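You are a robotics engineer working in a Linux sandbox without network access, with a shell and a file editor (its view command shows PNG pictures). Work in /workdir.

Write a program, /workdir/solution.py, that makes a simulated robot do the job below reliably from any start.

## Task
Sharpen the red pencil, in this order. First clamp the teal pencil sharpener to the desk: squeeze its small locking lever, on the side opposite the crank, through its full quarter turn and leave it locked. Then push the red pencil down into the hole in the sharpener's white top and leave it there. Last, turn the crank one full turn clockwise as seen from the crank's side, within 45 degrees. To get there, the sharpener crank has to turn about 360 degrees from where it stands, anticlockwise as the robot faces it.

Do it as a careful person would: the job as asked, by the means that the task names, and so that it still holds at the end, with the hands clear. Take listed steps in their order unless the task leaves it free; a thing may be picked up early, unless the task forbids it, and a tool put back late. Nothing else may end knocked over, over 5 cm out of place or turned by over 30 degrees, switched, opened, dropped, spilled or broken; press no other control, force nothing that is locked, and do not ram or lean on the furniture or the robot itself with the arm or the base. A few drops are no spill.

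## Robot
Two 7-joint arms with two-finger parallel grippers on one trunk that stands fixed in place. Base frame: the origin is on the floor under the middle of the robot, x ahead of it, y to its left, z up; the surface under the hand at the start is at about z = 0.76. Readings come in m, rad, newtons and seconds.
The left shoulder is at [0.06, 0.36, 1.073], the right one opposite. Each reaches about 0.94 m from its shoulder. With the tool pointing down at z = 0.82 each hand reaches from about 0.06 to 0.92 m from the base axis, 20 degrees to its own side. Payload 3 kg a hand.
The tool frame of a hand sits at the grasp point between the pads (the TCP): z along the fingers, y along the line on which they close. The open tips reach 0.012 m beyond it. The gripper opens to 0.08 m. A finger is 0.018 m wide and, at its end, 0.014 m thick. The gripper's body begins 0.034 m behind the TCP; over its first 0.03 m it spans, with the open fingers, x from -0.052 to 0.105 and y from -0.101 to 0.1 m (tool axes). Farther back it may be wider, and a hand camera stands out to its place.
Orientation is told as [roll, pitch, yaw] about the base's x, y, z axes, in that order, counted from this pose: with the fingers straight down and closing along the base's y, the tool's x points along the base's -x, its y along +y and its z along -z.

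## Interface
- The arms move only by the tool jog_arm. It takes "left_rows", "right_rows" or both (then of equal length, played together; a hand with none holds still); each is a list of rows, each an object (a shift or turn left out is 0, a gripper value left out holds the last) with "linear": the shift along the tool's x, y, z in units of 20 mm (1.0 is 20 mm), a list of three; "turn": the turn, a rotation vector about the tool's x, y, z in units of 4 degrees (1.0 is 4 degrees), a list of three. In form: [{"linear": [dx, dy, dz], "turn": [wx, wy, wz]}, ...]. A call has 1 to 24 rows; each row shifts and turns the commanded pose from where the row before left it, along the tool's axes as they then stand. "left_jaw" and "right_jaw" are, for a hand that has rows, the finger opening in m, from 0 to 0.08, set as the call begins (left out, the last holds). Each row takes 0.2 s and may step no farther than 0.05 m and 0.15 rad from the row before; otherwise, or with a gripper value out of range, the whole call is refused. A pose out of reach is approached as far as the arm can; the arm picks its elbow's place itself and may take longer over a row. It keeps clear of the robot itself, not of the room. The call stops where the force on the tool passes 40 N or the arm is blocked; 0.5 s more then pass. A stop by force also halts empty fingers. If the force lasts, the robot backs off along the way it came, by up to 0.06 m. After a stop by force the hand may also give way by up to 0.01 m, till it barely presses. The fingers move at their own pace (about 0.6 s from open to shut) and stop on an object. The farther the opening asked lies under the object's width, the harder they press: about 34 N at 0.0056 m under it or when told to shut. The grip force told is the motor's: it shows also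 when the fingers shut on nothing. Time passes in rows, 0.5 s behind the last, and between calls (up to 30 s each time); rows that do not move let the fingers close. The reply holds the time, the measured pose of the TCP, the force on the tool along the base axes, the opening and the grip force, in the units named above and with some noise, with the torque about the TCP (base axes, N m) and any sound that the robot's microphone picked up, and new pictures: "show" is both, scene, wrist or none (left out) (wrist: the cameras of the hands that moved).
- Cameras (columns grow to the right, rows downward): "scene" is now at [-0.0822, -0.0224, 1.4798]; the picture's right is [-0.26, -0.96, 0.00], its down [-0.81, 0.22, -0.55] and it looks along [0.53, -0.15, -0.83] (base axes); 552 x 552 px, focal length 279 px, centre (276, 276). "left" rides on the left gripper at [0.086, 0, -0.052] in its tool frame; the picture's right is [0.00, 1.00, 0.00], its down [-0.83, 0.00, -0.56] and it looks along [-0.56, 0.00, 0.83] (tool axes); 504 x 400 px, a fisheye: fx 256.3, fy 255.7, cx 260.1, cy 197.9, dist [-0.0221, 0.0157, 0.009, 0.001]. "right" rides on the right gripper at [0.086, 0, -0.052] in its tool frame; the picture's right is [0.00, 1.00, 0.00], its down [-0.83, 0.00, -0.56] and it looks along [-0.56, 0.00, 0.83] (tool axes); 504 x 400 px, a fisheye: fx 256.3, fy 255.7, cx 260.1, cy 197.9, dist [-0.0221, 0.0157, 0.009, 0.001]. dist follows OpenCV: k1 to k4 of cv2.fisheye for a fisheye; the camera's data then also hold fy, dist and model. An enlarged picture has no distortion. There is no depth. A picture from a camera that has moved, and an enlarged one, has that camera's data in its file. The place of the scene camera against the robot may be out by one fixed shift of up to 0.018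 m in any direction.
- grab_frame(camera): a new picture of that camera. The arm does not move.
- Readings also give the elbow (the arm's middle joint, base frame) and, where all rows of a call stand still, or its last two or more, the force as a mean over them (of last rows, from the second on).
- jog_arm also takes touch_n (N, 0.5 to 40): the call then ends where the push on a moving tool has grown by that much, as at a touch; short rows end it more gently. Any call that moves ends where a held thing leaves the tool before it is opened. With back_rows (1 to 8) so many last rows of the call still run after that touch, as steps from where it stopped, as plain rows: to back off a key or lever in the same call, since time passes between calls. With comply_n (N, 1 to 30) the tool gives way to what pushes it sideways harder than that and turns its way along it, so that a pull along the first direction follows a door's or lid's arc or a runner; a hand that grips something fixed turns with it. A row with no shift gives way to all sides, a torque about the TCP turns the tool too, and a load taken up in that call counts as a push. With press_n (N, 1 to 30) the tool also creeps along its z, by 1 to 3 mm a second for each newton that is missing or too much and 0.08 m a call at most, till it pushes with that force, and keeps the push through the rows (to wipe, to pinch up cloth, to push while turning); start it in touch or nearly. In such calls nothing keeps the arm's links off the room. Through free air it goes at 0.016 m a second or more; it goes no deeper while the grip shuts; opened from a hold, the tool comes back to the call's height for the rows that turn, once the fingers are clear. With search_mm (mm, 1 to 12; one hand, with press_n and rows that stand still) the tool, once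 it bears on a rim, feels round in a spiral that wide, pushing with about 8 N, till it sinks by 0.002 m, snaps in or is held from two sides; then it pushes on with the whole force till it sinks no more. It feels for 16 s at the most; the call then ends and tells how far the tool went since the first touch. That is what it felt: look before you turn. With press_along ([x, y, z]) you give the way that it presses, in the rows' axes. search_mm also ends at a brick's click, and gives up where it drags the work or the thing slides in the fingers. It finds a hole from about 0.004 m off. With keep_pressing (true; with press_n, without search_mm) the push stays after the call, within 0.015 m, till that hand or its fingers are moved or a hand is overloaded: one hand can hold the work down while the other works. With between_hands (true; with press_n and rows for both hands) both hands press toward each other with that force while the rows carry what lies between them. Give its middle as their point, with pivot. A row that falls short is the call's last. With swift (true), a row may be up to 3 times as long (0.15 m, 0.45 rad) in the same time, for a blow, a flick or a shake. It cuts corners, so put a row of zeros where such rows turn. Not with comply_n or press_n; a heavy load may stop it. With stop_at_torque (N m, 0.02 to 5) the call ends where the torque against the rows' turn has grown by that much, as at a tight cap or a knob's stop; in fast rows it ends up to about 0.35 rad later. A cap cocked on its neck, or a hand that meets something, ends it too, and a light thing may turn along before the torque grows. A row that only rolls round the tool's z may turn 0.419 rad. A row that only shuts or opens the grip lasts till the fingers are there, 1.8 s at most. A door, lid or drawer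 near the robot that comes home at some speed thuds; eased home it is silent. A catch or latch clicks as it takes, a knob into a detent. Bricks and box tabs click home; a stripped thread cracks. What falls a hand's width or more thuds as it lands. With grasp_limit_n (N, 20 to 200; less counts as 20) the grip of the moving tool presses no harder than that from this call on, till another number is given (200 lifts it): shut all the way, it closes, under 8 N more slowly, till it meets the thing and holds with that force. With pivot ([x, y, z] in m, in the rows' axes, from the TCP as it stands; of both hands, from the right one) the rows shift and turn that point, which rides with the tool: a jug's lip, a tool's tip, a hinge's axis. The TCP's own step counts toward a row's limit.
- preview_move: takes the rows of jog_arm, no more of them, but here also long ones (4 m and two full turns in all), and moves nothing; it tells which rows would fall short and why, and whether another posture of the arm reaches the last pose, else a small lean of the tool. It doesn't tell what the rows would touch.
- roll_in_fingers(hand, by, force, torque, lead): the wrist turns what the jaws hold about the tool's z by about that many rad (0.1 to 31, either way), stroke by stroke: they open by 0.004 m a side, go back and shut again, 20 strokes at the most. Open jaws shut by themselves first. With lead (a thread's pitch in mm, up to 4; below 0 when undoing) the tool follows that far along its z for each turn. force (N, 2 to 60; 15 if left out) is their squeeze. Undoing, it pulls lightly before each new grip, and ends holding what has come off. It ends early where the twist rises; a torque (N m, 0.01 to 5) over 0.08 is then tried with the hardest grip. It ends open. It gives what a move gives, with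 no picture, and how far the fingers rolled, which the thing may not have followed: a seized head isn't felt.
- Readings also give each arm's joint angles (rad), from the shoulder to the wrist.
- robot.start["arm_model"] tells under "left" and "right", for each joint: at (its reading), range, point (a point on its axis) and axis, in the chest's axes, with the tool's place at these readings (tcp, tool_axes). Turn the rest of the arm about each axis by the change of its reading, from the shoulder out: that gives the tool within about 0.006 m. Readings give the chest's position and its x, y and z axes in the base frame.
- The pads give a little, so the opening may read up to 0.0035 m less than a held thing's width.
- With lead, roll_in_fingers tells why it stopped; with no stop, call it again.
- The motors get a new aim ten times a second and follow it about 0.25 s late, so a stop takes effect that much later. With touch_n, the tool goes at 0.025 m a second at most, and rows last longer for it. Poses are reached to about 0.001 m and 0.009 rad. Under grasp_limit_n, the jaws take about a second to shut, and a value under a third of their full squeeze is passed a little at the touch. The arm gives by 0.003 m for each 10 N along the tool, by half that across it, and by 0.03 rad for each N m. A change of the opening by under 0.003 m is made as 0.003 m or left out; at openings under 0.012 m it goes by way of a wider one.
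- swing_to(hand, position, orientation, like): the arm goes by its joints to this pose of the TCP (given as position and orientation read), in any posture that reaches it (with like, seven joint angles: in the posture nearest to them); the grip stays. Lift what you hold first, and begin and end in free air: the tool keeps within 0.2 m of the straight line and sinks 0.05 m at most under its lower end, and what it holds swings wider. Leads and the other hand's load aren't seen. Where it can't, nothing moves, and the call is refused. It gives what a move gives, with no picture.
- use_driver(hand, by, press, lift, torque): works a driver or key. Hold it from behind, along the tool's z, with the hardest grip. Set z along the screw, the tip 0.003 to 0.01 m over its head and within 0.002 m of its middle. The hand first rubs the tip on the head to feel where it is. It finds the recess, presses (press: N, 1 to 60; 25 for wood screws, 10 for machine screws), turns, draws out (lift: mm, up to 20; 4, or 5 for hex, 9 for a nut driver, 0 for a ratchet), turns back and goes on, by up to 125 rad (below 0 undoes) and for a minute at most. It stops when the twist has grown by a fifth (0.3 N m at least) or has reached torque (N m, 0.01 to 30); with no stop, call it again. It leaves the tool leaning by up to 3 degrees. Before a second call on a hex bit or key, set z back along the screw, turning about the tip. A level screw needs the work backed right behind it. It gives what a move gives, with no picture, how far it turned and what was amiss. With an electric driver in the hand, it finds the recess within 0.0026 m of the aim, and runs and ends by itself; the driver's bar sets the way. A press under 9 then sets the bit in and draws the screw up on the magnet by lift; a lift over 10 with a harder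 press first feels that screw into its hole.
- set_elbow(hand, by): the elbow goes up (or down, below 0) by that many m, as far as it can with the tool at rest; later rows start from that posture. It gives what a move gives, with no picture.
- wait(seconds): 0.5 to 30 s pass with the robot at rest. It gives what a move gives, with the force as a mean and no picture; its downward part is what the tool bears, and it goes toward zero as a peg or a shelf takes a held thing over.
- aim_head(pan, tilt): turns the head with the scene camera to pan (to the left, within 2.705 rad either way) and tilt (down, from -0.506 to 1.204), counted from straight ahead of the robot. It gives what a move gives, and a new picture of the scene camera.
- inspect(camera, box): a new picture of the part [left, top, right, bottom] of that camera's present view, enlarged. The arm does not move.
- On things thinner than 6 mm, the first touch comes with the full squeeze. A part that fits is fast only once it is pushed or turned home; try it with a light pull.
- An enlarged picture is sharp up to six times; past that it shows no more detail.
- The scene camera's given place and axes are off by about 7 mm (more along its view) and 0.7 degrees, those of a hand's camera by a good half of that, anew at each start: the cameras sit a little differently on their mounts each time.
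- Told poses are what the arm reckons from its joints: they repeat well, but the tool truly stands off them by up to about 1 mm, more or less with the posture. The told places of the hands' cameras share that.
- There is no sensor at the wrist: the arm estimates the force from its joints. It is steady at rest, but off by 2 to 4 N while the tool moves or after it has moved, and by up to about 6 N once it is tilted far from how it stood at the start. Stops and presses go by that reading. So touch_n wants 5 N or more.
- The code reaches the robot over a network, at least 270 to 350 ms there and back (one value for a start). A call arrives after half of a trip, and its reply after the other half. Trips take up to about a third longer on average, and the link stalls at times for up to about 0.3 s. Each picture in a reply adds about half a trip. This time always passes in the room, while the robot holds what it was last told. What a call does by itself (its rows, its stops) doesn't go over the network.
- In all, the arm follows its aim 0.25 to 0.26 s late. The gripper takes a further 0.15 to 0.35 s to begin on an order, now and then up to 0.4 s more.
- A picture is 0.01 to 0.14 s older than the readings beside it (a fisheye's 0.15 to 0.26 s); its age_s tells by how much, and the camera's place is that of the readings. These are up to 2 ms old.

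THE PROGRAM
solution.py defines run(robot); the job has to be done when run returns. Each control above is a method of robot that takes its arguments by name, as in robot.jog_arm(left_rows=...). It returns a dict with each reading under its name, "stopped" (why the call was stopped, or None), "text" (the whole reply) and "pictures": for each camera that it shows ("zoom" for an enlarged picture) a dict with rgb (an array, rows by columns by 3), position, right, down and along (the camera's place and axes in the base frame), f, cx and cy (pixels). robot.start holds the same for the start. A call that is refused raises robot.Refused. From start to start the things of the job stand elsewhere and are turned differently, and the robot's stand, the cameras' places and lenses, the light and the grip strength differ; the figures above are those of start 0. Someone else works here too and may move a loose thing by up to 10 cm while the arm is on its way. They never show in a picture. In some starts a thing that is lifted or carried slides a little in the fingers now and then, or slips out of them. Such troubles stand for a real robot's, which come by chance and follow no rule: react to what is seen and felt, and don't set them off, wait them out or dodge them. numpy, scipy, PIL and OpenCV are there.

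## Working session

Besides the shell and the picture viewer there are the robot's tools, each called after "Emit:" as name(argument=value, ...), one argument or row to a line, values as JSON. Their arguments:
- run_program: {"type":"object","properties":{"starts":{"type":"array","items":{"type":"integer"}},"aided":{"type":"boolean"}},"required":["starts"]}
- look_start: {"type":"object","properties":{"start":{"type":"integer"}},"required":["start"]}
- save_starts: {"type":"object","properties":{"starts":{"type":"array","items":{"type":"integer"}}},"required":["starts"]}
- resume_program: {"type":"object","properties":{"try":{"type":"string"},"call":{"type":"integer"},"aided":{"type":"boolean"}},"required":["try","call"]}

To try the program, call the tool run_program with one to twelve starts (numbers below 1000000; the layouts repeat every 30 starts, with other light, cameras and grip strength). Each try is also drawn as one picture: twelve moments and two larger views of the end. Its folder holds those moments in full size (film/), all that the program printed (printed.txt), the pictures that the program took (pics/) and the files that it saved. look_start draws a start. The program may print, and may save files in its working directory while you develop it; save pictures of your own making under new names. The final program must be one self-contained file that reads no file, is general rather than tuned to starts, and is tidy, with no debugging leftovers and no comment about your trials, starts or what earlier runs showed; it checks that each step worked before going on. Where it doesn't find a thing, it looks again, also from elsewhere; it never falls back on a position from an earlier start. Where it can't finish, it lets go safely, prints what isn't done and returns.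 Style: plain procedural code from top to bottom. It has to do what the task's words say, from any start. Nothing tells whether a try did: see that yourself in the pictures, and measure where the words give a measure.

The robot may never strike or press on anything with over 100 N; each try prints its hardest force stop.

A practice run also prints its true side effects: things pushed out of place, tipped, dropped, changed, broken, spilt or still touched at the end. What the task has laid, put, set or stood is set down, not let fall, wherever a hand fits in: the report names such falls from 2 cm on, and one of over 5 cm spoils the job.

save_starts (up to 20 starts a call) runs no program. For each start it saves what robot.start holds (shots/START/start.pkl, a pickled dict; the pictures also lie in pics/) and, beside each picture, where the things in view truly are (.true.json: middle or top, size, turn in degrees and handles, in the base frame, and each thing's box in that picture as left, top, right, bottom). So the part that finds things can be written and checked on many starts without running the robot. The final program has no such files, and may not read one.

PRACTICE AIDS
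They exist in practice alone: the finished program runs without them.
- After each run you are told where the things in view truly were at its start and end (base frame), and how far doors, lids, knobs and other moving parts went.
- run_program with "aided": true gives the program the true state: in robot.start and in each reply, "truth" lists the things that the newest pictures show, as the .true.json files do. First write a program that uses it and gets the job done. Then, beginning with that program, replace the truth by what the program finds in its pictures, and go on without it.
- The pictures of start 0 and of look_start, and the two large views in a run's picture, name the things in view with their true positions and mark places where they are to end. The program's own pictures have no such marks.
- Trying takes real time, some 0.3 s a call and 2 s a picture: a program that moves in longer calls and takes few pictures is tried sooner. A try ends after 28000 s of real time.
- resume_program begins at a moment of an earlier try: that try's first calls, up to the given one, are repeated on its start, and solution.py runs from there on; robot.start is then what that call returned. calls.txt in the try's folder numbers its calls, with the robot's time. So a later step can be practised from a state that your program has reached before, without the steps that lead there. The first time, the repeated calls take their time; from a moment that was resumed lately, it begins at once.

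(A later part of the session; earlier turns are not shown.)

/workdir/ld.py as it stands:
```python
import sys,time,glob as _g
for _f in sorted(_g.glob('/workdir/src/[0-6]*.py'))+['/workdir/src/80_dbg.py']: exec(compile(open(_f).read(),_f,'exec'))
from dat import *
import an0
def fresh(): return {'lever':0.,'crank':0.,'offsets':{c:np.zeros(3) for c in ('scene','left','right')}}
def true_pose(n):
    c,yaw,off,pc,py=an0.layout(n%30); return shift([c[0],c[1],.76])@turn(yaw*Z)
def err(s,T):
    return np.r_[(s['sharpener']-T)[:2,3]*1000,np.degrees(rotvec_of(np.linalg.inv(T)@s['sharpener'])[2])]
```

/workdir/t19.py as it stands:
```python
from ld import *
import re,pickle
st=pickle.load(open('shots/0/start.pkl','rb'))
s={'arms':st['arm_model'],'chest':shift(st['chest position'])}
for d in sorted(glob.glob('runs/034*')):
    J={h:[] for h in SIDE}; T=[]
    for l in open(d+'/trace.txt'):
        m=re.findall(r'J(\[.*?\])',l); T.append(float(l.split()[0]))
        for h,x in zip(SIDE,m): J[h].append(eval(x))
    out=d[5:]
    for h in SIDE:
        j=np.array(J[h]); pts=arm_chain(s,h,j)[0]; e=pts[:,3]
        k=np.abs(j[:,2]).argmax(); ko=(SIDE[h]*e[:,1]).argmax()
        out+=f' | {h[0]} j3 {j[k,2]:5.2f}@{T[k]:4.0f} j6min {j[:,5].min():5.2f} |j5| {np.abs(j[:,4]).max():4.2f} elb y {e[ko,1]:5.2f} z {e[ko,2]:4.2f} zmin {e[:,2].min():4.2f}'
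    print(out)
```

```bash
cd /workdir && sed -i 's#runs/03\[01\]\*#runs/034*#' t19.py && python t19.py; grep -h -o "off [0-9.]*" runs/034*/dbg.txt | awk '{print $2}' | sort -n | tail -8 | xargs; grep -h " swing " runs/034*/dbg.txt | awk -F'[][]' '{split($2,a," "); print a[3]}' | sort -n | xargs; grep "pressed\|stopped" runs/034*/dbg.txt | grep -v "row 1[34]" | cut -c1-170
```

```text
034_start194 | l j3 -0.77@ 421 j6min -0.24 |j5| 1.86 elb y  0.61 z 1.27 zmin 1.24 | r j3 -0.60@ 181 j6min  0.64 |j5| 0.77 elb y -0.52 z 1.32 zmin 1.16
034_start199 | l j3 -1.01@ 271 j6min  0.43 |j5| 1.36 elb y  0.52 z 1.36 zmin 1.14 | r j3  0.49@ 145 j6min  0.74 |j5| 1.27 elb y -0.45 z 1.34 zmin 1.16
034_start201 | l j3 -0.90@ 254 j6min  0.33 |j5| 1.42 elb y  0.48 z 1.35 zmin 1.16 | r j3  0.90@ 414 j6min -0.20 |j5| 1.61 elb y -0.49 z 1.33 zmin 1.21
034_start202 | l j3  0.58@ 284 j6min  0.20 |j5| 1.43 elb y  0.53 z 1.33 zmin 1.18 | r j3  0.85@ 266 j6min -0.14 |j5| 2.33 elb y -0.44 z 1.35 zmin 1.29
034_start203 | l j3  0.59@  11 j6min  0.04 |j5| 1.45 elb y  0.49 z 1.34 zmin 1.18 | r j3  0.70@ 393 j6min -0.04 |j5| 1.92 elb y -0.46 z 1.34 zmin 1.24
034_start204 | l j3 -2.46@ 466 j6min -0.14 |j5| 2.07 elb y  0.48 z 1.35 zmin 1.23 | r j3  0.52@  54 j6min  0.65 |j5| 1.29 elb y -0.44 z 1.35 zmin 1.20
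034_start205 | l j3  0.92@ 376 j6min  0.28 |j5| 1.45 elb y  0.57 z 1.31 zmin 1.15 | r j3  0.45@  48 j6min  0.30 |j5| 1.29 elb y -0.45 z 1.34 zmin 1.27
034_start206 | l j3  0.63@ 304 j6min  0.45 |j5| 1.38 elb y  0.54 z 1.33 zmin 1.18 | r j3 -0.62@ 146 j6min  0.09 |j5| 1.26 elb y -0.52 z 1.31 zmin 1.27
034_start207 | l j3  0.54@   9 j6min  0.39 |j5| 1.76 elb y  0.53 z 1.33 zmin 1.18 | r j3 -0.59@ 174 j6min  0.65 |j5| 1.48 elb y -0.51 z 1.32 zmin 1.18
034_start208 | l j3  1.10@ 457 j6min  0.16 |j5| 1.63 elb y  0.49 z 1.34 zmin 1.17 | r j3 -0.70@ 106 j6min  0.13 |j5| 1.69 elb y -0.45 z 1.34 zmin 1.24
034_start209 | l j3  0.83@ 392 j6min  0.38 |j5| 1.43 elb y  0.52 z 1.33 zmin 1.13 | r j3  0.89@ 448 j6min  0.38 |j5| 2.08 elb y -0.52 z 1.32 zmin 1.28
034_start210 | l j3  0.90@ 340 j6min  0.28 |j5| 1.29 elb y  0.53 z 1.33 zmin 1.19 | r j3  0.66@ 203 j6min  0.55 |j5| 2.31 elb y -0.46 z 1.34 zmin 1.13
0.05998 0.06145 0.0617 0.0635 0.07032 0.08659 0.08756 0.09381
-2.46 -0.74 -0.63 -0.62 -0.6 -0.6 -0.59 -0.57 -0.54 -0.53 -0.53 -0.52 -0.51 -0.49 -0.49 -0.48 -0.45 -0.45 -0.45 -0.45 -0.44 -0.44 -0.43 -0.42 -0.42 -0.41 -0.41 -0.41 -0.41 -0.41 -0.41 -0.41 -0.4 -0.4 -0.39 -0.39 -0.38 -0.38 -0.38 -0.38 -0.38 -0.38 -0.37 -0.37 -0.37 -0.36 -0.36 -0.35 -0.35 -0.35 -0.35 0.35 0.36 0.36 0.38 0.5 0.58 0.6 0.63
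runs/034_start194/dbg.txt:232 pressed True [-1.0, -7.5, 18.5] [ 4.59 -1.89 -3.89] []
runs/034_start199/dbg.txt:140 pressed True [-5.2, -2.9, 18.1] [-1.5   1.37 -1.81] []
runs/034_start199/dbg.txt:254 stopped left stopped in row 12 (left hand): the held thing left the tool; the commanded pose is now the measured one [1.1, 1.1, 0.6]
runs/034_start199/dbg.txt:254 SETBACK the left arm was stopped on its way: stopped in row 12 (left hand): the held thing left the tool; the commanded pose is now the meas
runs/034_start201/dbg.txt:137 pressed True [-3.5, -1.2, 18.7] [ 0.64 -1.88 -0.75] []
runs/034_start202/dbg.txt:140 pressed True [-3.4, 0.0, 22.1] [ 2.5  -1.36 -0.08] []
runs/034_start202/dbg.txt:254 stopped left stopped in row 3 (left hand): the held thing left the tool; the commanded pose is now the measured one [-1.0, -0.5, 1.3]
runs/034_start202/dbg.txt:254 SETBACK the left arm was stopped on its way: stopped in row 3 (left hand): the held thing left the tool; the commanded pose is now the measu
runs/034_start203/dbg.txt:148 pressed True [2.3, 5.6, 18.2] [ 3.38  3.69 -6.18] []
runs/034_start204/dbg.txt:142 pressed True [-2.6, -6.8, 18.1] [ 1.67 -2.9  -2.48] []
runs/034_start205/dbg.txt:263 pressed True [-8.7, 1.7, 20.9] [-0.59  0.3   1.21] []
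runs/034_start206/dbg.txt:189 pressed True [-5.2, 2.0, 19.1] [-1.61  2.06  1.21] []
runs/034_start207/dbg.txt:219 pressed True [-1.8, 5.3, 15.5] [ 0.87  3.34 -2.29] []
runs/034_start208/dbg.txt:140 pressed True [-1.1, 1.1, 19.0] [ 2.11 -0.31 -0.38] []
runs/034_start208/dbg.txt:357 stopped left stopped in row 2 (left hand): the held thing left the tool; the commanded pose is now the measured one [-0.5, -0.3, 1.2]
runs/034_start208/dbg.txt:584 stopped left stopped in row 4 (left hand): the held thing left the tool; the commanded pose is now the measured one [-2.0, 0.4, 2.3]
runs/034_start209/dbg.txt:279 pressed True [-8.5, -2.0, 14.8] [-3.67  0.44 -3.88] []
runs/034_start210/dbg.txt:225 pressed True [-8.3, 0.0, 19.8] [-3.11  1.69 -2.18] []
```

```bash
cd /workdir && wc -l src/* && cat build.sh && cat src/00_head.py src/10_geo.py src/20_plan.py
```

```text
   83 src/00_head.py
   82 src/10_geo.py
  283 src/20_plan.py
  118 src/30_move.py
   69 src/40_see.py
  153 src/42_sharp.py
   45 src/44_map.py
   97 src/46_pencil.py
  160 src/50_look.py
  278 src/60_job.py
   46 src/80_dbg.py
   29 src/90_aided.py
   29 src/91_collect.py
   26 src/92_clamp.py
   21 src/93_ik.py
 1519 total
#!/bin/bash
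# build.sh aided | dev | final
cd /workdir/src
case $1 in
 aided) cat 00_head.py 10_geo.py 20_plan.py 30_move.py 60_job.py 80_dbg.py 90_aided.py > ../solution.py;;
 dev) cat 00_head.py 10_geo.py 20_plan.py 30_move.py 4*.py 5*.py 60_job.py 80_dbg.py $2 > ../solution.py;;
 final) cat 00_head.py 10_geo.py 20_plan.py 30_move.py 4*.py 5*.py 60_job.py | grep -v '#DBG' > ../solution.py;;
esac
python -m py_compile ../solution.py && wc -l ../solution.py
"""Clamp the pencil sharpener, put the red pencil in and turn the crank once.

The sharpener's frame has its origin under the middle of its foot, x toward the
crank and z up. Poses are 4 x 4 matrices in the base frame unless said otherwise.
"""
import contextlib
import functools
import itertools

import cv2
import numpy as np
from scipy import ndimage, spatial
from scipy.optimize import least_squares
from scipy.spatial.transform import Rotation

SIDE = {"left": 1.0, "right": -1.0}
OTHER = {"left": "right", "right": "left"}
X, Y, Z = np.eye(3)
DEG = np.pi / 180
FINGERS_DOWN = np.diag([-1.0, 1.0, -1.0, 1.0])
DESK_Z = 0.76
CAMERA_AT = np.array([0.086, 0.0, -0.052])
CAMERA_AXES = np.array([[0.0, 1.0, 0.0], [-0.8264, 0.0, -0.5631], [-0.5631, 0.0, 0.8264]])
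CAMERA_DIP = 55.7
WRIST_AT = np.array([0.0, 0.0, -0.2])
FINGER_END = np.array([0.0, 0.0, 0.012])
BALL = 0.05
WAY = 10
PARK = {"left": (0.38, 0.31, 1.12), "right": (0.38, -0.42, 1.12)}
ELBOW_UP = [0.0, -0.75, 0.0, 2.6, 0.0, 1.3, 0.0]
STATIONS = {"left": [((0.36, 0.22, 1.25), 55), ((0.54, 0.3, 1.2), 0), ((0.54, 0.06, 1.2), 0)],
            "right": [((0.36, -0.3, 1.25), -55), ((0.54, -0.36, 1.2), 0), ((0.54, -0.12, 1.2), 0)]}
DETOURS = np.array([(0, 0, 0.07), (0, 0.13, 0.03), (-0.08, 0.16, 0.02), (-0.1, 0, 0.05)])
TOO_RISKY = 8
CREEP, SLOW, MEDIUM, FAST = (0.004, 0.06), (0.008, 0.06), (0.02, 0.1), (0.04, 0.14)
MAP_CORNER, MAP_CELL, MAP_SHAPE = np.array([0.15, -0.7, 0.75]), 0.008, (110, 175, 72)

HOLE_MOUTH = np.array([0.0, 0.0, 0.12])
SHARPENER_MIDDLE = np.array([0.0, 0.0, 0.06])
HOLE_DEPTH = 0.035
LEVER_HUB = np.array([-0.049, 0.0, 0.022])
LEVER_ARM = 0.032
LOCKED = 80 * DEG
CRANK_HUB = np.array([0.061, 0.0, 0.068])
CRANK_ARM = 0.036
STROKE = 30 * DEG
PENCIL_LENGTH = 0.148
RED_LENGTH = 0.132
PENCIL_RADIUS = 0.004
PENCIL_DEPTH = 0.009
HOVER = 0.03

# Solids are given as middle, half sizes and the axis that they are round about (None for a box).
FOOT = ((0, 0, 0.003), (0.052, 0.052, 0.003), 2)
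BODY = ((0, 0, 0.045), (0.0305, 0.0335, 0.039), None)
CAP = ((0, 0, 0.0975), (0.031, 0.031, 0.0135), 2)
CROWN = ((0, 0, 0.115), (0.023, 0.023, 0.005), 2)
KNOB = ((0, -0.043, 0.032), (0.006, 0.009, 0.006), 1)
TAB = ((-0.049, 0, 0.054), (0.008, 0.003, 0.008), None)
SHAFT = ((0.038, 0, 0.068), (0.007, 0.007, 0.007), 0)
WEB = ((0.043, 0, 0.086), (0.0015, 0.005, 0.023), None)
HANDLE = ((0.0612, 0, 0.104), (0.0168, 0.0073, 0.0073), 0)
CRANK_SWEEP = ((0.06, 0, 0.068), (0.018, 0.044, 0.044), 0)
STANDING_PENCIL = ((0, 0, 0.18), (0.01, 0.01, 0.06), 2)
STEM = ((-0.042, 0, 0.036), (0.0015, 0.004, 0.016), None)
TRAY = ((0, -0.0335, 0.0325), (0.026, 0.001, 0.0165), None)
TEAL, WHITE, BLACK, STEEL = (1, 0, 0), (0, 1, 0), (0, 0, 1), (0, 0, 0)
PAINTED = [(FOOT, BLACK), (BODY, TEAL), (CAP, WHITE), (CROWN, WHITE), (TRAY, WHITE), (KNOB, WHITE), (SHAFT, STEEL)]
HOUSING = [FOOT, BODY, CAP, CROWN, KNOB, SHAFT]
HAND = [
    ((0, 0, -0.071), (0.019, 0.102, 0.037), None),
    ((-0.041, 0, -0.064), (0.011, 0.018, 0.019), None),
    ((0.092, 0, -0.068), (0.018, 0.013, 0.018), None),
    ((0.05, 0, -0.081), (0.03, 0.005, 0.012), None),
    ((0, 0, -0.135), (0.046, 0.046, 0.03), 2),
    ((0, 0, -0.127), (0.02, 0.1, 0.02), None),
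]


class Upset(Exception):
    """Something did not go as planned, so the step has to be begun again."""


# ---------------------------------------------------------------- geometry

def unit(v):
    return v / np.linalg.norm(v, axis=-1, keepdims=True)


def shift(by):
    by = np.asarray(by, float)
    out = np.tile(np.eye(4), by.shape[:-1] + (1, 1))
    out[..., :3, 3] = by
    return out


def turn(rotvec, about=(0, 0, 0)):
    rotvec = np.asarray(rotvec, float)
    out = shift(np.zeros_like(rotvec))
    out[..., :3, :3] = Rotation.from_rotvec(rotvec.reshape(-1, 3)).as_matrix().reshape(rotvec.shape + (3,))
    return shift(about) @ out @ shift(-np.asarray(about, float))


def rotvec_of(pose):
    return Rotation.from_matrix(pose[..., :3, :3].reshape(-1, 3, 3)).as_rotvec().reshape(pose.shape[:-2] + (3,))


def place(pose, points):
    return np.asarray(points, float) @ np.swapaxes(pose[..., :3, :3], -1, -2) + (
        pose[..., None, :3, 3] if np.ndim(points) > 1 else pose[..., :3, 3])


def moved_to(pose, position):
    return shift(position - pose[..., :3, 3]) @ pose


def between(start, end, part):
    """The pose that lies the given part of the way from start to end."""
    swing = turn(rotvec_of(np.linalg.inv(start) @ end) * part)
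    return shift((end[..., :3, 3] - start[..., :3, 3]) * part) @ start @ swing


def apart(first, second):
    """How far two poses put a point 0.06 m out from their origin apart, at the most."""
    return np.linalg.norm((first - second)[:3, 3]) + 0.06 * np.linalg.norm(rotvec_of(np.linalg.inv(first) @ second))


def level(pose):
    """The pose set upright on the desk."""
    return shift([*pose[:2, 3], DESK_Z]) @ turn(np.arctan2(pose[1, 0], pose[0, 0]) * Z)


def fingers(opening):
    return [solid for side in (-1, 1) for solid in (
        ((0, side * (opening / 2 + 0.007), 0.002), (0.009, 0.007, 0.010), None),
        ((0, side * (opening / 2 + 0.016), -0.022), (0.011, 0.010, 0.012), None))]


def skin(solids, spacing):
    """Points spread over the surfaces of the solids."""
    points = []
    for middle, half, axis in solids:
        grid = np.stack(np.meshgrid(*[np.linspace(-1, 1, 2 + int(2 * h / spacing)) for h in half]), -1).reshape(-1, 3)
        grid = grid[np.abs(grid).max(axis=1) == 1]
        if axis is not None:
            across = np.arange(3) != axis
            grid[:, across] /= np.maximum(np.linalg.norm(grid[:, across], axis=1, keepdims=True), 1)
        points.append(grid * half + middle)
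    return np.concatenate(points)


def distance_to(solids, points):
    """The signed distance from each point to the nearest of the solids."""
    nearest = np.inf
    for middle, half, axis in solids:
        off = [np.abs(points[..., k] - middle[k]) for k in range(3)]
        if axis is None:
            out = [off[k] - half[k] for k in range(3)]
        else:
            out = [off[axis] - half[axis], np.hypot(off[axis - 1], off[axis - 2]) - half[axis - 1]]
        outside = np.sqrt(sum(np.maximum(d, 0) ** 2 for d in out))
        nearest = np.minimum(nearest, outside + np.minimum(np.maximum.reduce(out), 0))
    return nearest


# ---------------------------------------------------------------- choosing arm poses

def joints_of(s, hand):
    return np.array(s["now"][hand + "_joint angles"])


def arm_chain(s, hand, joints):
    """The joints' points and axes and the tool's pose at these joint angles."""
    model = s["arms"][hand]
    frame = s["chest"] @ shift(np.zeros(joints.shape[:-1] + (3,)))
    points, axes = [], []
    for k, (point, axis) in enumerate(zip(model["point"], model["axis"])):
        points.append(place(frame, point))
        axes.append(frame[..., :3, :3] @ axis)
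        frame = frame @ turn(np.multiply.outer(joints[..., k] - model["at"][k], axis), point)
    tool = shift(model["tcp"])
    tool[:3, :3] = np.transpose(model["tool_axes"])
    return np.stack(points, -2), np.stack(axes, -2), frame @ tool


def arm_body(s, hand, joints):
    """The tool's pose, and the middles of balls of BALL radius that cover the arm from elbow to flange."""
    points, axes, tool = arm_chain(s, hand, joints)
    elbow, wrist = points[..., 3, :], points[..., 4, :]
    plate = -SIDE[hand] * 0.07 * axes[..., 5, :]
    balls = [place(tool, (0, 0, -0.17)), place(tool, (0, 0, -0.215)), wrist, wrist + plate]
    balls += [wrist + (elbow - wrist) * part + plate * bulge
              for part, bulge in ((0.25, 1), (0.5, 0.7), (0.5, 0), (0.75, 0), (1, 0.8), (1, -0.8))]
    return tool, np.stack(balls, -2)


def travel(hand, start, goals, steps):
    """Paths to the goals on which the wrist goes straight and the hand spins the way its last joint allows."""
    def split(pose):
        lean = pose @ FINGERS_DOWN
        spin = np.arctan2(lean[..., 1, 0] - lean[..., 0, 1], lean[..., 0, 0] + lean[..., 1, 1])
        spin = SIDE[hand] * ((SIDE[hand] * spin + 260 * DEG) % (2 * np.pi) - 260 * DEG)
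        spin = np.multiply.outer(spin, Z)
        return np.concatenate([place(pose, WRIST_AT), rotvec_of(lean @ turn(-spin)), spin], -1)[..., None, :]

    mix = split(start) + (split(goals) - split(start)) * (np.arange(1, steps + 1) / steps)[:, None]
    return shift(mix[..., :3]) @ turn(mix[..., 3:6]) @ turn(mix[..., 6:]) @ FINGERS_DOWN @ shift(-WRIST_AT)


def follow(s, hand, paths):
    """Joint angles along each path, moving them as little as the arm itself does; and how far each pose is missed."""
    low, high = np.transpose(s["arms"][hand]["range"])
    joints = np.tile(joints_of(s, hand), (len(paths), 1))
    lead_in = travel(hand, arm_chain(s, hand, joints[0])[2], paths[:, 0], 4)
    angles, misses = [], []
    for goal in np.swapaxes(np.concatenate([lead_in, paths], 1), 0, 1):
        for part in (0.5, 1, 1, 1):
            points, axes, tool = arm_chain(s, hand, joints)
            error = np.concatenate([goal[:, :3, 3] - tool[:, :3, 3], 0.2 * rotvec_of(goal @ np.linalg.inv(tool))], 1)
            jac = np.concatenate([np.cross(axes, tool[:, None, :3, 3] - points), 0.2 * axes], 2)
            pull = np.linalg.solve(np.swapaxes(jac, 1, 2) @ jac + 1e-4 * np.eye(6), part * error[..., None])
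            joints = np.clip(joints + np.clip((jac @ pull)[..., 0], -0.4, 0.4), low, high)
        angles.append(joints)
        misses.append(np.linalg.norm(error, axis=1))
    return np.stack(angles[4:], 1), np.stack(misses[4:], 1)


def lack(value, wanted, least):
    """0 where the value is as wanted, 1 where it is down to the least that will do."""
    return (np.maximum(wanted - value, 0) / (wanted - least)) ** 2


def arms_cost(tool, balls, other_tool, other_balls):
    """The cost of two arms coming near each other, given their tools' poses and their balls."""
    solids = HAND + [((0, 0, -0.011), (0.011, 0.03, 0.023), None)]
    gaps = [distance_to(solids, place(np.linalg.inv(other_tool) @ tool, skin(solids, 0.05))) + 0.015,
            distance_to(solids, place(np.linalg.inv(other_tool), balls)) - BALL,
            distance_to(solids, place(np.linalg.inv(tool), other_balls)) - BALL,
            np.linalg.norm(balls[..., None, :] - other_balls[..., None, :, :], axis=-1).min(-1) - 2 * BALL]
    return lack(np.min([gap.min(-1) for gap in gaps], axis=0), 0.055, 0.025)


def room_gap(s, points):
    """How far the points are from the things that were mapped on the desk."""
    cells = np.clip(((points - MAP_CORNER) / MAP_CELL).astype(int), 0, np.array(MAP_SHAPE) - 1)
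    return s["room"][cells[..., 0], cells[..., 1], cells[..., 2]]


def rate(s, hand, paths, carried=()):
    """The cost of each path, under about 1 where it is safe, and the joint angles along it.

    It counts reach, joint limits, posture, the sharpener, the desk, the other things on it and the other arm.
    """
    joints, miss = follow(s, hand, paths)
    low, high = np.transpose(s["arms"][hand]["range"])
    shell = skin(HAND + list(carried), 0.016)
    inward = np.linalg.inv(s["sharpener"])
    other = arm_body(s, OTHER[hand], joints_of(s, OTHER[hand]))
    worst = 0
    for step in range(paths.shape[1]):
        tools, angles = paths[:, step], joints[:, step]
        points, balls = place(tools, shell), arm_body(s, hand, angles)[1]
        worst = np.maximum(worst, [
            lack(-miss[:, step], -0.001, -0.004),
            lack(np.minimum(angles - low, high - angles).min(-1), 0.45, 0.08),
            lack(angles[:, 3], 1.2, 0.6),
            lack(-np.abs(angles[:, 2]), -0.7, -1.7),
            lack(distance_to(s["solids"], place(inward @ tools, shell)).min(-1), 0.012, 0.004),
            lack(distance_to(s["solids"], place(inward, balls)).min(-1) - BALL, 0.03, 0.005),
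            lack(points[..., 2].min(-1) - DESK_Z, 0.03, 0.012),
            lack(balls[..., 2].min(-1) - BALL - DESK_Z, 0.13, 0.06),
            arms_cost(tools, balls, *other),
            lack(room_gap(s, points).min(-1), 0.04, 0.015),
            lack(room_gap(s, balls).min(-1) - BALL, 0.07, 0.03)])
    s["costs"] = worst  #DBG
    return worst.sum(0), joints


def best_routes(s, hand, works, bias=0, carried=(), keep=12):
    """The cheapest of these series of poses, each with a way to it from where the hand is.

    Gives their costs, their poses and the joint angles along them, the cheapest first.
    """
    bias = np.zeros(len(works)) + bias
    best = np.argsort(rate(s, hand, works, carried)[0] + bias)[:keep]
    start = arm_chain(s, hand, joints_of(s, hand))[2]
    paths = []
    for offset in DETOURS * (1, SIDE[hand], 1):
        way = [shift(offset * part) @ works[best, :1] for part in (2 / 3, 1 / 3)]
        paths.append(np.concatenate([travel(hand, start, shift(offset) @ works[best, 0], WAY - 2), *way, works[best]], 1))
    paths = np.concatenate(paths)
    cost, joints = rate(s, hand, paths, carried)
    cost = cost + np.tile(bias[best], 4) + np.repeat([0, 0.05, 0.1, 0.05], len(best))
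    order = cost.reshape(4, -1).argmin(0) * len(best) + np.arange(len(best))
    order = order[np.argsort(cost[order])]
    s["costs"] = s["costs"][:, order]  #DBG
    return cost[order], paths[order], joints[order]


def supposing(s, hand=None, joints=None, **changes):
    """A copy of the state in which an arm stands elsewhere or something else is changed."""
    now = dict(s["now"], **({hand + "_joint angles": joints} if hand else {}))
    return dict(s, now=now, **changes)


def leaning(roll, pitch, yaw):
    """Tool poses for all mixes of these degrees: fingers down, pitched, spun, then rolled about x."""
    roll, pitch, yaw = np.transpose(list(itertools.product(roll, pitch, yaw)))[..., None] * DEG
    return turn(roll * X) @ turn(yaw * Z) @ turn(pitch * Y) @ FINGERS_DOWN


def hold_works():
    """In the sharpener's frame: ways to take it by its cap, from poised to round the cap."""
    grips = shift((0, 0, 0.101)) @ leaning([0], [-60, -45, -30, -15, 15, 30], range(0, 360, 20))
    return np.stack([grips @ shift(-back * Z) for back in (0.06, 0.03, 0)], 1)


def press_works():
    """In the sharpener's frame: ways to bring shut fingertips down to just over its top."""
    tools = leaning([0], [-60, -45, -30, -15, 15, 30], range(0, 360, 20))
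    tools = tools @ shift(np.outer(np.sign(tools[:, 2, 0]), 0.009 * X) - FINGER_END)
    return np.stack([shift(HOLE_MOUTH + height * Z) @ tools for height in (0.05, 0.025, 0.003)], 1)


def nudge_works():
    """In the sharpener's frame: ways to bring shut fingertips down beside its cap and up close to it."""
    tools = leaning([0], [-30, -45], range(0, 360, 20)) @ shift(0.009 * X - FINGER_END)
    inward = unit(tools[:, :3, 2] * (1, 1, 0))
    return np.stack([shift((CAP[0][2] + height) * Z - (CAP[1][0] + gap) * inward) @ tools
                     for gap, height in ((0.02, 0.04), (0.02, 0), (0.005, 0))], 1)


def lever_work(tool):
    """In the sharpener's frame: shut fingers come down beside the lever's tab and push it over."""
    tool = tool @ shift(-FINGER_END)
    points = place(tool, skin(fingers(0)[::2], 0.002))
    outward = min(-0.002, 0.012 - points[:, 0].max())
    poses = []
    for angle in np.linspace(0, 90, 7) * DEG:
        local = place(turn(-angle * X), points) + outward * X
        reach = -local[(np.abs(local[:, 0]) < 0.008) & (np.abs(local[:, 2]) < 0.008), 1].min()
        poses.append(shift(LEVER_HUB + place(turn(angle * X), (outward, 0.003 + reach, LEVER_ARM))) @ tool)
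    beside = shift(0.008 * Y) @ poses[0]
    return np.array([shift(0.03 * Z - 0.015 * X) @ beside, beside] + poses)


@functools.cache
def lever_works():
    tools = np.concatenate([leaning([-20, 0, 20], [-24, -32, -40, -50], range(-60, 61, 15)),
                            leaning([-20, 0, 20], [32, 42, 52], range(135, 226, 15))])
    works = np.array([lever_work(tool) for tool in tools])
    return works[distance_to(HOUSING, place(works, skin(HAND + fingers(0), 0.008))).min(axis=(1, 2)) > 0.004]


def lever_routes(s, hand):
    works = lever_works()
    return best_routes(s, hand, s["sharpener"] @ works, 0.5 * np.abs(works[:, 0, 1, 2]))


def lever_choice(s):
    """The cheapest way to press the sharpener down with one hand and push its lever with the other.

    Gives the cost, the pushing hand, and the holding hand's costs and routes.
    """
    options = []
    for hand in SIDE:
        push_costs, _, push_joints = lever_routes(s, hand)
        hold_costs, hold_routes, hold_joints = best_routes(s, OTHER[hand], s["sharpener"] @ press_works(), keep=40)
        pusher = arm_body(s, hand, push_joints[:, None, WAY - 3::5])
        holder = arm_body(s, OTHER[hand], hold_joints[None, :, -1:])
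        costs = push_costs[:, None] + hold_costs + arms_cost(*pusher, *holder).max(-1)
        order = np.argsort(costs.min(0))
        options.append((costs.min(), hand, hold_costs[order], hold_routes[order]))
    return min(options, key=lambda option: option[0])


def stroke_works(angle, sweep, camera_outside):
    """In the sharpener's frame: ways to hold the crank's handle at this angle and go on with it by sweep.

    The handle doesn't spin, so the hand turns along as far as the handle would else roll out of the fingers.
    """
    rolls = range(-60, 61, 15)
    tools = leaning(rolls, range(30, 61, 10), [0]) if camera_outside else leaning(rolls, range(-38, 5, 7), [180])
    twist = sweep * abs(np.sin(angle + sweep / 2))
    return np.stack([shift(place(turn(-(angle + sweep * part) * X, CRANK_HUB), CRANK_HUB + (0.01, 0, CRANK_ARM)))
                     @ turn(twist * (0.5 - part) * X) @ tools @ shift(-0.003 * Z) for part in (0, 1 / 3, 2 / 3, 1)], 1)


def crank_choice(s):
    """The hand, and the way round that it is held, for which the worst stroke of the crank is cheapest."""
    s = supposing(s, solids=HOUSING + [STANDING_PENCIL])
    options = []
    for hand, camera_outside in itertools.product(SIDE, (False, True)):
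        works = np.concatenate([stroke_works(k * STROKE, STROKE, camera_outside) for k in (0, 2, 4, 5, 6, 7, 9)])
        costs = rate(s, hand, s["sharpener"] @ works[:, ::3])[0].reshape(7, -1)
        options.append((costs.min(1).max(), hand, camera_outside))
    return min(options)


def clear_of_handle(s, tools):
    """Where open fingers that are round the crank's handle come from and go to: back along their length and outward."""
    return shift(0.008 * s["sharpener"][:3, 0]) @ tools @ shift(-0.035 * Z)


def handle_routes(s, hand, sweep, camera_outside):
    """Ways to the crank's handle for a first stroke."""
    works = s["sharpener"] @ stroke_works(s["crank"], sweep, camera_outside)
    return best_routes(s, hand, np.concatenate([clear_of_handle(s, works[:, :1]), works], 1))


def next_stroke(s, hand, sweep, camera_outside):
    """The cheapest stroke from where the crank stands, with no more change of hold than is worth while."""
    works = s["sharpener"] @ stroke_works(s["crank"], sweep, camera_outside)
    change = np.linalg.norm(rotvec_of(np.linalg.inv(tool_pose(s, hand)) @ works[:, 0]), axis=1)
    costs = rate(s, hand, works)[0] + 0.3 * change + 10 * (change > 65 * DEG)
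    s["costs"] = s["costs"][:, np.argsort(costs)]  #DBG
    return costs.min(), works[costs.argmin()]


def pencil_solids(held):
    """Small boxes along a pencil that has the given pose in the tool's frame."""
    middles = place(held, np.outer(np.linspace(-0.5, 0.5, 9) * PENCIL_LENGTH, X))
    return [(middle, (PENCIL_RADIUS,) * 3, None) for middle in middles]


def pencil_grips():
    """Poses of the pencil in the tool's frame, x toward its point; and what speaks against each."""
    for back, facing in itertools.product((0.04, 0.025, 0.058, 0.01, -0.02, -0.05), (-1, 1)):
        held = shift((facing * back, 0, PENCIL_DEPTH)) @ FINGERS_DOWN @ turn(np.pi * (facing > 0) * Z)
        yield held, 30 * abs(back - 0.04)


def pencil_routes(s, hand, pencil, held):
    """Ways down to a place on the desk where the pencil lies or is to lie."""
    grip = pencil @ np.linalg.inv(held)
    tips = place(np.linalg.inv(s["sharpener"]) @ grip, skin(fingers(0.03), 0.01))
    works = np.array([[shift(height * Z) @ grip for height in (0.1, 0.03, 0)]])
    return best_routes(s, hand, works, lack(distance_to(s["solids"], tips).min(), 0.008, 0.003))


def insert_routes(s, hand, held):
    """Ways to bring the pencil upright over the hole, side on to the head, from where it can be pushed in."""
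    upright = turn(np.outer(np.arange(0, 360, 10) * DEG, Z)) @ turn(90 * DEG * Y) @ np.linalg.inv(held)
    over = shift(place(s["sharpener"], HOLE_MOUTH) + (PENCIL_LENGTH / 2 + HOVER) * Z) @ upright[:, None]
    pushed_in = rate(s, hand, shift(-(HOVER + HOLE_DEPTH) * Z) @ over, fingers(0.03))[0]
    return best_routes(s, hand, over, pushed_in + lack(np.abs(upright[:, 0, 1]), 0.9, 0.5), pencil_solids(held))
```

```bash
cd /workdir && cat src/30_move.py src/40_see.py
```

```text
# ---------------------------------------------------------------- moving

def call(s, control, **arguments):
    try:
        reply = getattr(s["robot"], control)(**arguments)
    except s["robot"].Refused as refusal:
        raise Upset(f"{control} was refused: {refusal}") from refusal
    sounds(s, reply)  #DBG
    s["now"] = {**s["now"], **reply}
    return reply


def tool_pose(s, hand):
    pose = shift(s["now"][hand + "_position"])
    pose[:3, :3] = Rotation.from_euler("xyz", s["now"][hand + "_orientation"]).as_matrix()
    return pose @ FINGERS_DOWN


def grip_width(s, hand):
    return s["now"][hand + "_grip_width"]


def jog(s, hand, path, pace=SLOW, jaw=None, **options):
    """Plays the path, whose first pose stands for the hand's present aim. False if the arm was stopped."""
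    rows = []
    for start, end in zip(path[:-1], path[1:]):
        step = np.linalg.inv(start) @ end
        count = 1 + int(max(np.linalg.norm(step[:3, 3]) / pace[0], np.linalg.norm(rotvec_of(step)) / pace[1]))
        for k in range(count):
            row = np.linalg.inv(between(start, end, k / count)) @ between(start, end, (k + 1) / count)
            rows.append({"linear": (row[:3, 3] / 0.02).tolist(), "turn": (rotvec_of(row) / (4 * DEG)).tolist()})
    if jaw is not None:
        options[hand + "_jaw"] = jaw
    for first in range(0, len(rows), 24):
        if call(s, "jog_arm", **{hand + "_rows": rows[first:first + 24]}, **options)["stopped"]:
            dbg(s, "stopped", hand, s["now"]["stopped"], s["now"][hand + "_contact_force"])  #DBG
            return False
    return True


def go(s, hand, poses, pace=SLOW, jaw=None, **options):
    """Takes the hand through these poses in free air."""
    if not jog(s, hand, [tool_pose(s, hand), *poses], pace, jaw, **options):
        raise Upset(f"the {hand} arm was stopped on its way: {s['now']['stopped']}")


def stand(s, hand, rows, jaw=None, **options):
    """Rows without motion, to work the fingers or to press."""
    return jog(s, hand, [np.eye(4)] * (rows + 1), jaw=jaw, **options)


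def press(s, hand, way, force, rows, **options):
    """Presses with this force along a way that is given in the base frame."""
    return stand(s, hand, rows, press_n=force, press_along=(unit(way) @ tool_pose(s, hand)[:3, :3]).tolist(), **options)


def holds(s, hand, width):
    """Whether the fingers are pressing on something of about this width."""
    return s["now"][hand + "_grasp_force"] > 5 and abs(grip_width(s, hand) + 0.002 - width) < 0.002 + 0.1 * width


def park(s, hand):
    """Takes the hand from free air to its resting place by the safest of a few ways, and puts the elbow back up."""
    tool, rest = tool_pose(s, hand), shift(PARK[hand]) @ FINGERS_DOWN
    paths = np.array([travel(hand, tool, rest, 10)] + [
        [shift(offset / 2) @ tool, shift(offset) @ tool, *travel(hand, shift(offset) @ tool, rest, 8)]
        for offset in DETOURS * (1, SIDE[hand], 1)])
    costs = rate(s, hand, paths, fingers(grip_width(s, hand)))[0] + 0.05 * np.arange(len(paths))
    dbg(s, "park", hand, costs)  #DBG
    go(s, hand, paths[costs.argmin()], FAST)
    if abs(joints_of(s, hand)[2]) > 0.35:
        dbg(s, "swing", hand, joints_of(s, hand))  #DBG
        with contextlib.suppress(Upset):
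            call(s, "swing_to", hand=hand, position=list(PARK[hand]), orientation=[0, 0, 0], like=ELBOW_UP)


def arrive(s, hand, costs, routes, jaw=None):
    """Goes along the best route's way and on to the first pose of its work. Gives the poses of that work."""
    if costs[0] > TOO_RISKY:
        raise Upset(f"the {hand} arm has too little room")
    s["last"] = hand
    foreseen = follow(s, hand, routes[:1])[0][0, WAY]  #DBG
    go(s, hand, routes[0, :WAY - 2], FAST, jaw)
    go(s, hand, routes[0, WAY - 2:WAY + 1], MEDIUM)
    dbg(s, "arrived", hand, joints_of(s, hand), "off", float(np.abs(foreseen - joints_of(s, hand)).max()), (tool_pose(s, hand) - routes[0, WAY])[:3, 3] * 1000)  #DBG
    return routes[0, WAY:]


def let_go(s, hand):
    """Opens the fingers, if they hold something."""
    if s["now"][hand + "_grasp_force"] > 5 and grip_width(s, hand) > 0.003:
        stand(s, hand, 5, jaw=min(grip_width(s, hand) + 0.024, 0.08))


def withdraw(s):
    """Lets go, draws the fingers back along their length and brings both hands to rest, the last to come first."""
    hands = s["last"], OTHER[s["last"]]
    for hand in hands:
        let_go(s, hand)
    for hand, _ in itertools.product(hands, range(3)):
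        if np.linalg.norm(tool_pose(s, hand)[:3, 3] - PARK[hand]) > 0.02:
            with contextlib.suppress(Upset):
                jog(s, hand, [np.eye(4), shift(-0.06 * Z)])
                park(s, hand)


def attempt(s, step, *arguments):
    """Runs a step and brings the hands to rest, however it ends. Gives what the step gives, None after a setback."""
    try:
        result = step(s, *arguments)
    except Upset as problem:
        print("Setback:", problem)
        dbg(s, "SETBACK", problem)  #DBG
        result = None
    withdraw(s)
    return result


# ---------------------------------------------------------------- pictures

def project(picture, points):
    """The pixels at which the picture shows these points."""
    x, y, z = [(points - picture["position"]) @ picture[axis] for axis in ("right", "down", "along")]
    if "dist" in picture:
        radius = np.hypot(x, y) + 1e-9
        angle = np.arctan2(radius, z)
        scale = angle * np.polyval([*picture["dist"][::-1], 1], angle ** 2) / radius
    else:
        scale = 1 / np.maximum(z, 1e-6)
    return np.stack([picture["f"] * scale * x + picture["cx"], picture.get("fy", picture["f"]) * scale * y + picture["cy"]], -1)


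def sample(picture, grid):
    """The picture's colours at a grid of points, NaN where it doesn't show them."""
    pixels = (project(picture, grid) - 0.5).astype(np.float32)
    return cv2.remap(picture["rgb"].astype(np.float32), pixels, None, cv2.INTER_LINEAR, borderValue=(np.nan,) * 3)


def plane_grid(middle, right, down, columns, rows):
    return middle + (np.arange(columns) - (columns - 1) / 2)[:, None] * right + (
        np.arange(rows) - (rows - 1) / 2)[:, None, None] * down


def shoot(s, camera, target=None, reach=0.11):
    """A new picture of a camera, enlarged round the target if one is given."""
    if target is None:
        picture = call(s, "grab_frame", camera=camera)["pictures"][camera]
    else:
        lens = dict(s["lenses"][camera])
        if camera in SIDE:
            tool = tool_pose(s, camera)
            lens.update(zip(("right", "down", "along"), CAMERA_AXES @ tool[:3, :3].T), position=place(tool, CAMERA_AT))
        middle = project(lens, target)
        half = lens["f"] * reach / np.linalg.norm(target - lens["position"])
        box = np.clip([middle - half, middle + half], 0, lens["rgb"].shape[1::-1]).round().astype(int)
        picture = call(s, "inspect", camera=camera, box=box.ravel().tolist())["pictures"]["zoom"]
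    picture = dict(picture, camera=camera, told=picture["position"], turned=np.eye(3),
                   arms={hand: (tool_pose(s, hand), arm_body(s, hand, joints_of(s, hand))[1], grip_width(s, hand))
                         for hand in SIDE})
    if camera in SIDE:
        picture["turned"] = tool_pose(s, camera)[:3, :3]
    keep(s, picture)  #DBG
    return corrected(picture, s["offsets"])


def corrected(picture, offsets):
    """The picture with its camera's place put right by the offset found for that camera's mount."""
    return dict(picture, position=picture["told"] + picture["turned"] @ offsets[picture["camera"]])


def look_poses(target, azimuths, dips, distances):
    """Tool poses from which the hand's camera looks at the target, for all mixes of these values."""
    tools = leaning([0], np.array(dips) - CAMERA_DIP, azimuths)
    return np.concatenate([shift(target) @ tools @ shift(-CAMERA_AT - distance * CAMERA_AXES[2]) for distance in distances])


def look_from(s, hand, poses, bias=0):
    """Takes the hand to the cheapest of these poses. False if none is safe."""
    paths = travel(hand, tool_pose(s, hand), poses, 6)
    costs = rate(s, hand, paths, fingers(0.08))[0] + bias
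    if costs.min() > 1.5:
        return False
    s["last"] = hand
    go(s, hand, [*paths[costs.argmin()], poses[costs.argmin()]], FAST, 0.08)
    return True
```

```bash
cd /workdir && cat src/50_look.py
```

```text
# ---------------------------------------------------------------- going to look

def survey(s):
    """Looks over the whole desk with both hands, finds the sharpener and maps the other things."""
    for drawn_back in (0, 0.06, 0.12):
        triples = []
        for hand in SIDE:
            for position, yaw in STATIONS[hand]:
                station = shift(position - drawn_back * X * (yaw == 0)) @ leaning([0], [-22], [yaw])[0]
                triples.append([])
                for corner in shift(np.array([(-0.035, 0), (0, 0.04), (0.035, 0)]) @ CAMERA_AXES[:2]):
                    go(s, hand, [*travel(hand, tool_pose(s, hand), station @ corner, 2), station @ corner], FAST, 0.08)
                    triples[-1].append(shoot(s, hand))
            park(s, hand)
        if spot_sharpener(s, [triple[-1] for triple in triples]):
            map_room(s, [pair for triple in triples for pair in itertools.combinations(triple, 2)])
            return
    raise Upset("the sharpener is not to be seen")


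def measure_sharpener(s, loose=True):
    """Measures the sharpener's pose, lever and crank from several sides; searches for it if it is gone."""
    for _ in range(4):
        s["tag"] = "sharp"  #DBG
        target, pictures = place(s["sharpener"], SHARPENER_MIDDLE), []
        for hand in SIDE:
            for azimuth in (80, 45, 5):
                poses = look_poses(target, -SIDE[hand] * (azimuth + np.array([0, -12, 12, -24])), [45, 35], [0.3, 0.26])
                if look_from(s, hand, poses, 0.03 * np.arange(len(poses))):
                    pictures.append(shoot(s, hand, target))
            park(s, hand)
        if len(pictures) >= 2:
            trial = supposing(s)
            fit_sharpener(trial, pictures, 0.003, 0.04, loose * np.arange(-180, 181, 12))
            fit_sharpener(trial, pictures, 0.0015, 0.015, loose * np.arange(-12, 13, 3), True)
            fit_lever_and_crank(trial, pictures)
            fit_sharpener(trial, pictures, 0.0008, 0.005, loose * np.arange(-3, 4), True)
            qualities = [sighting(trial, picture, 0.003)[0] for picture in pictures]
            measured(trial, qualities)  #DBG
            moved = np.linalg.norm((trial["sharpener"] - s["sharpener"])[:3, 3])
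            if moved < 0.03 and min(qualities) > 0.2 and np.median(qualities) > 0.45:
                s.update(trial)
                return
        s["tag"] = "map"  #DBG
        survey(s)
    raise Upset("the sharpener can't be measured")


def doubt(s, name, pose):
    """Breaks the step off to look for a thing anew, unless that was just done and it was found at this same pose."""
    if apart(s["doubted"], pose) > 0.005:
        s["doubted"] = pose
        raise Upset(f"the {name} is no longer where it was")


def check_sharpener(s, hand):
    """Makes sure, with the camera of a hand that is near it, that the sharpener has not been moved."""
    s["tag"] = "stay"  #DBG
    quality, off = sighting(s, shoot(s, hand), 0.03)
    dbg(s, "stayed", quality, off * 1000)  #DBG
    if quality < 0.15 or np.linalg.norm(off) > 0.008:
        doubt(s, "sharpener", s["sharpener"])


def pencil_seen_closely(s, guess):
    """The pose of the pencil that seems to lie at the guess, from a close look; None if it isn't there."""
    pictures, target = [], guess[:3, 3]
    hand = "left" if target[1] > -0.05 else "right"
    for azimuth in (0, 50, 95, -40):
        poses = look_poses(target, -SIDE[hand] * (azimuth + np.array([0, 15, -15])), [65, 50], [0.26, 0.33])
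        if look_from(s, hand, poses, 0.03 * np.arange(len(poses))):
            pictures.append(shoot(s, hand, target, 0.13))
            pencil, certainty = lying_pencil(pictures, guess, 0.012)
            dbg(s, "close", hand, azimuth, certainty, pencil_error(s, pencil), dbg_list)  #DBG
            dbg_list.clear()  #DBG
            if certainty > 15:
                break
    park(s, hand)
    if pictures and certainty > 10 and room_gap(s, pencil[:3, 3] + 0.03 * Z) > 0.015:
        return pencil
    return None


def find_pencil(s):
    """Searches the desk for the red pencil, with the head first and then with the hands."""
    s["tag"] = "find"  #DBG
    wrong = []
    for camera in ("scene", "left", "right") * 2:
        if camera in SIDE:
            position, yaw = STATIONS[camera][-1]
            drawn_back = 0.2 if len(wrong) < 3 else 0
            look_from(s, camera, shift(position - drawn_back * X) @ leaning([0], [-10, 0], [yaw]))
        picture = shoot(s, camera)
        if camera in SIDE:
            park(s, camera)
        strength, guess = red_line(picture, shift((0.55, 0, DESK_Z + PENCIL_RADIUS)), (0.4, 0.6), range(0, 180, 4), wrong)
        dbg(s, "guess", camera, strength, guess[:2, 3] * 1000)  #DBG
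        pencil = pencil_seen_closely(s, guess)
        if pencil is not None:
            return pencil
        wrong.append(guess)
    raise Upset("the red pencil is not to be seen")


def pencil_under(s, hand, pencil):
    """The pose of the pencil as the hand that hovers over it sees it now."""
    s["tag"] = "hover"  #DBG
    seen, _ = lying_pencil([shoot(s, hand)], pencil, 0.022)
    if seen is not None and seen[:3, 0] @ pencil[:3, 0] < 0:
        seen = seen @ shift((RED_LENGTH - PENCIL_LENGTH) * X) @ turn(np.pi * Z)
    dbg(s, "hover", pencil_error(s, seen), dbg_list)  #DBG
    dbg_list.clear()  #DBG
    if seen is not None and apart(seen, pencil) < 0.02:
        return seen
    doubt(s, "pencil", pencil)
    return pencil


def views_of_hole(s, hand, toward):
    """Pictures of the hole and what is over it: by the head and, if more are asked for, by the given hand.

    They look roughly along the level direction toward.
    """
    s["tag"] = "hole"  #DBG
    target = place(s["sharpener"], HOLE_MOUTH) + 0.03 * Z
    yield shoot(s, "scene", target, 0.19)
    for spread in ((0, -15, 15, -30, 30), (-45, 45, -60, 60)):
        azimuths = np.arctan2(toward[1], toward[0]) / DEG + np.array(spread)
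        if look_from(s, hand, look_poses(target, azimuths, [15, 25], [0.3, 0.36])):
            picture = shoot(s, hand, target, 0.19)
            park(s, hand)
            yield picture


def see_held_pencil(s, hand, held):
    """The pose that the pencil has in the tool's frame while it is held over the hole."""
    tool = tool_pose(s, hand)
    for picture in views_of_hole(s, OTHER[hand], tool[:3, 1] * np.sign(tool[0, 1])):
        seen = pencil_over_hole(s, picture, tool @ held)
        dbg(s, "held", picture["camera"], seen and held_error(s, seen[0]), "model", held_error(s, tool @ held))  #DBG
        if seen and (abs(seen[1] - RED_LENGTH) < 0.008 or apart(seen[0], tool @ held) < 0.008):
            return np.linalg.inv(tool) @ seen[0]
    raise Upset("the pencil in the fingers is not to be seen")


def pencil_stands(s):
    """Whether the pencil stands in the hole, down to its bottom."""
    mouth = place(s["sharpener"], HOLE_MOUTH)
    for picture in views_of_hole(s, "left" if mouth[1] > -0.05 else "right", X):
        way = mouth - picture["position"]
        upright = shift(mouth + (PENCIL_LENGTH / 2 - HOLE_DEPTH) * Z) @ turn(np.arctan2(way[0], -way[1]) * Z) @ turn(90 * DEG * Y)
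        seen = pencil_over_hole(s, picture, upright)
        if seen:
            lower_end = place(seen[0], (RED_LENGTH - PENCIL_LENGTH / 2) * X)
            dbg(s, "stands", (lower_end - mouth) * 1000, seen[1], truths(s, "p"))  #DBG
            if np.linalg.norm(lower_end - mouth) < 0.008 and abs(seen[1] - (PENCIL_LENGTH - HOLE_DEPTH)) < 0.014:
                return True
    return False
```

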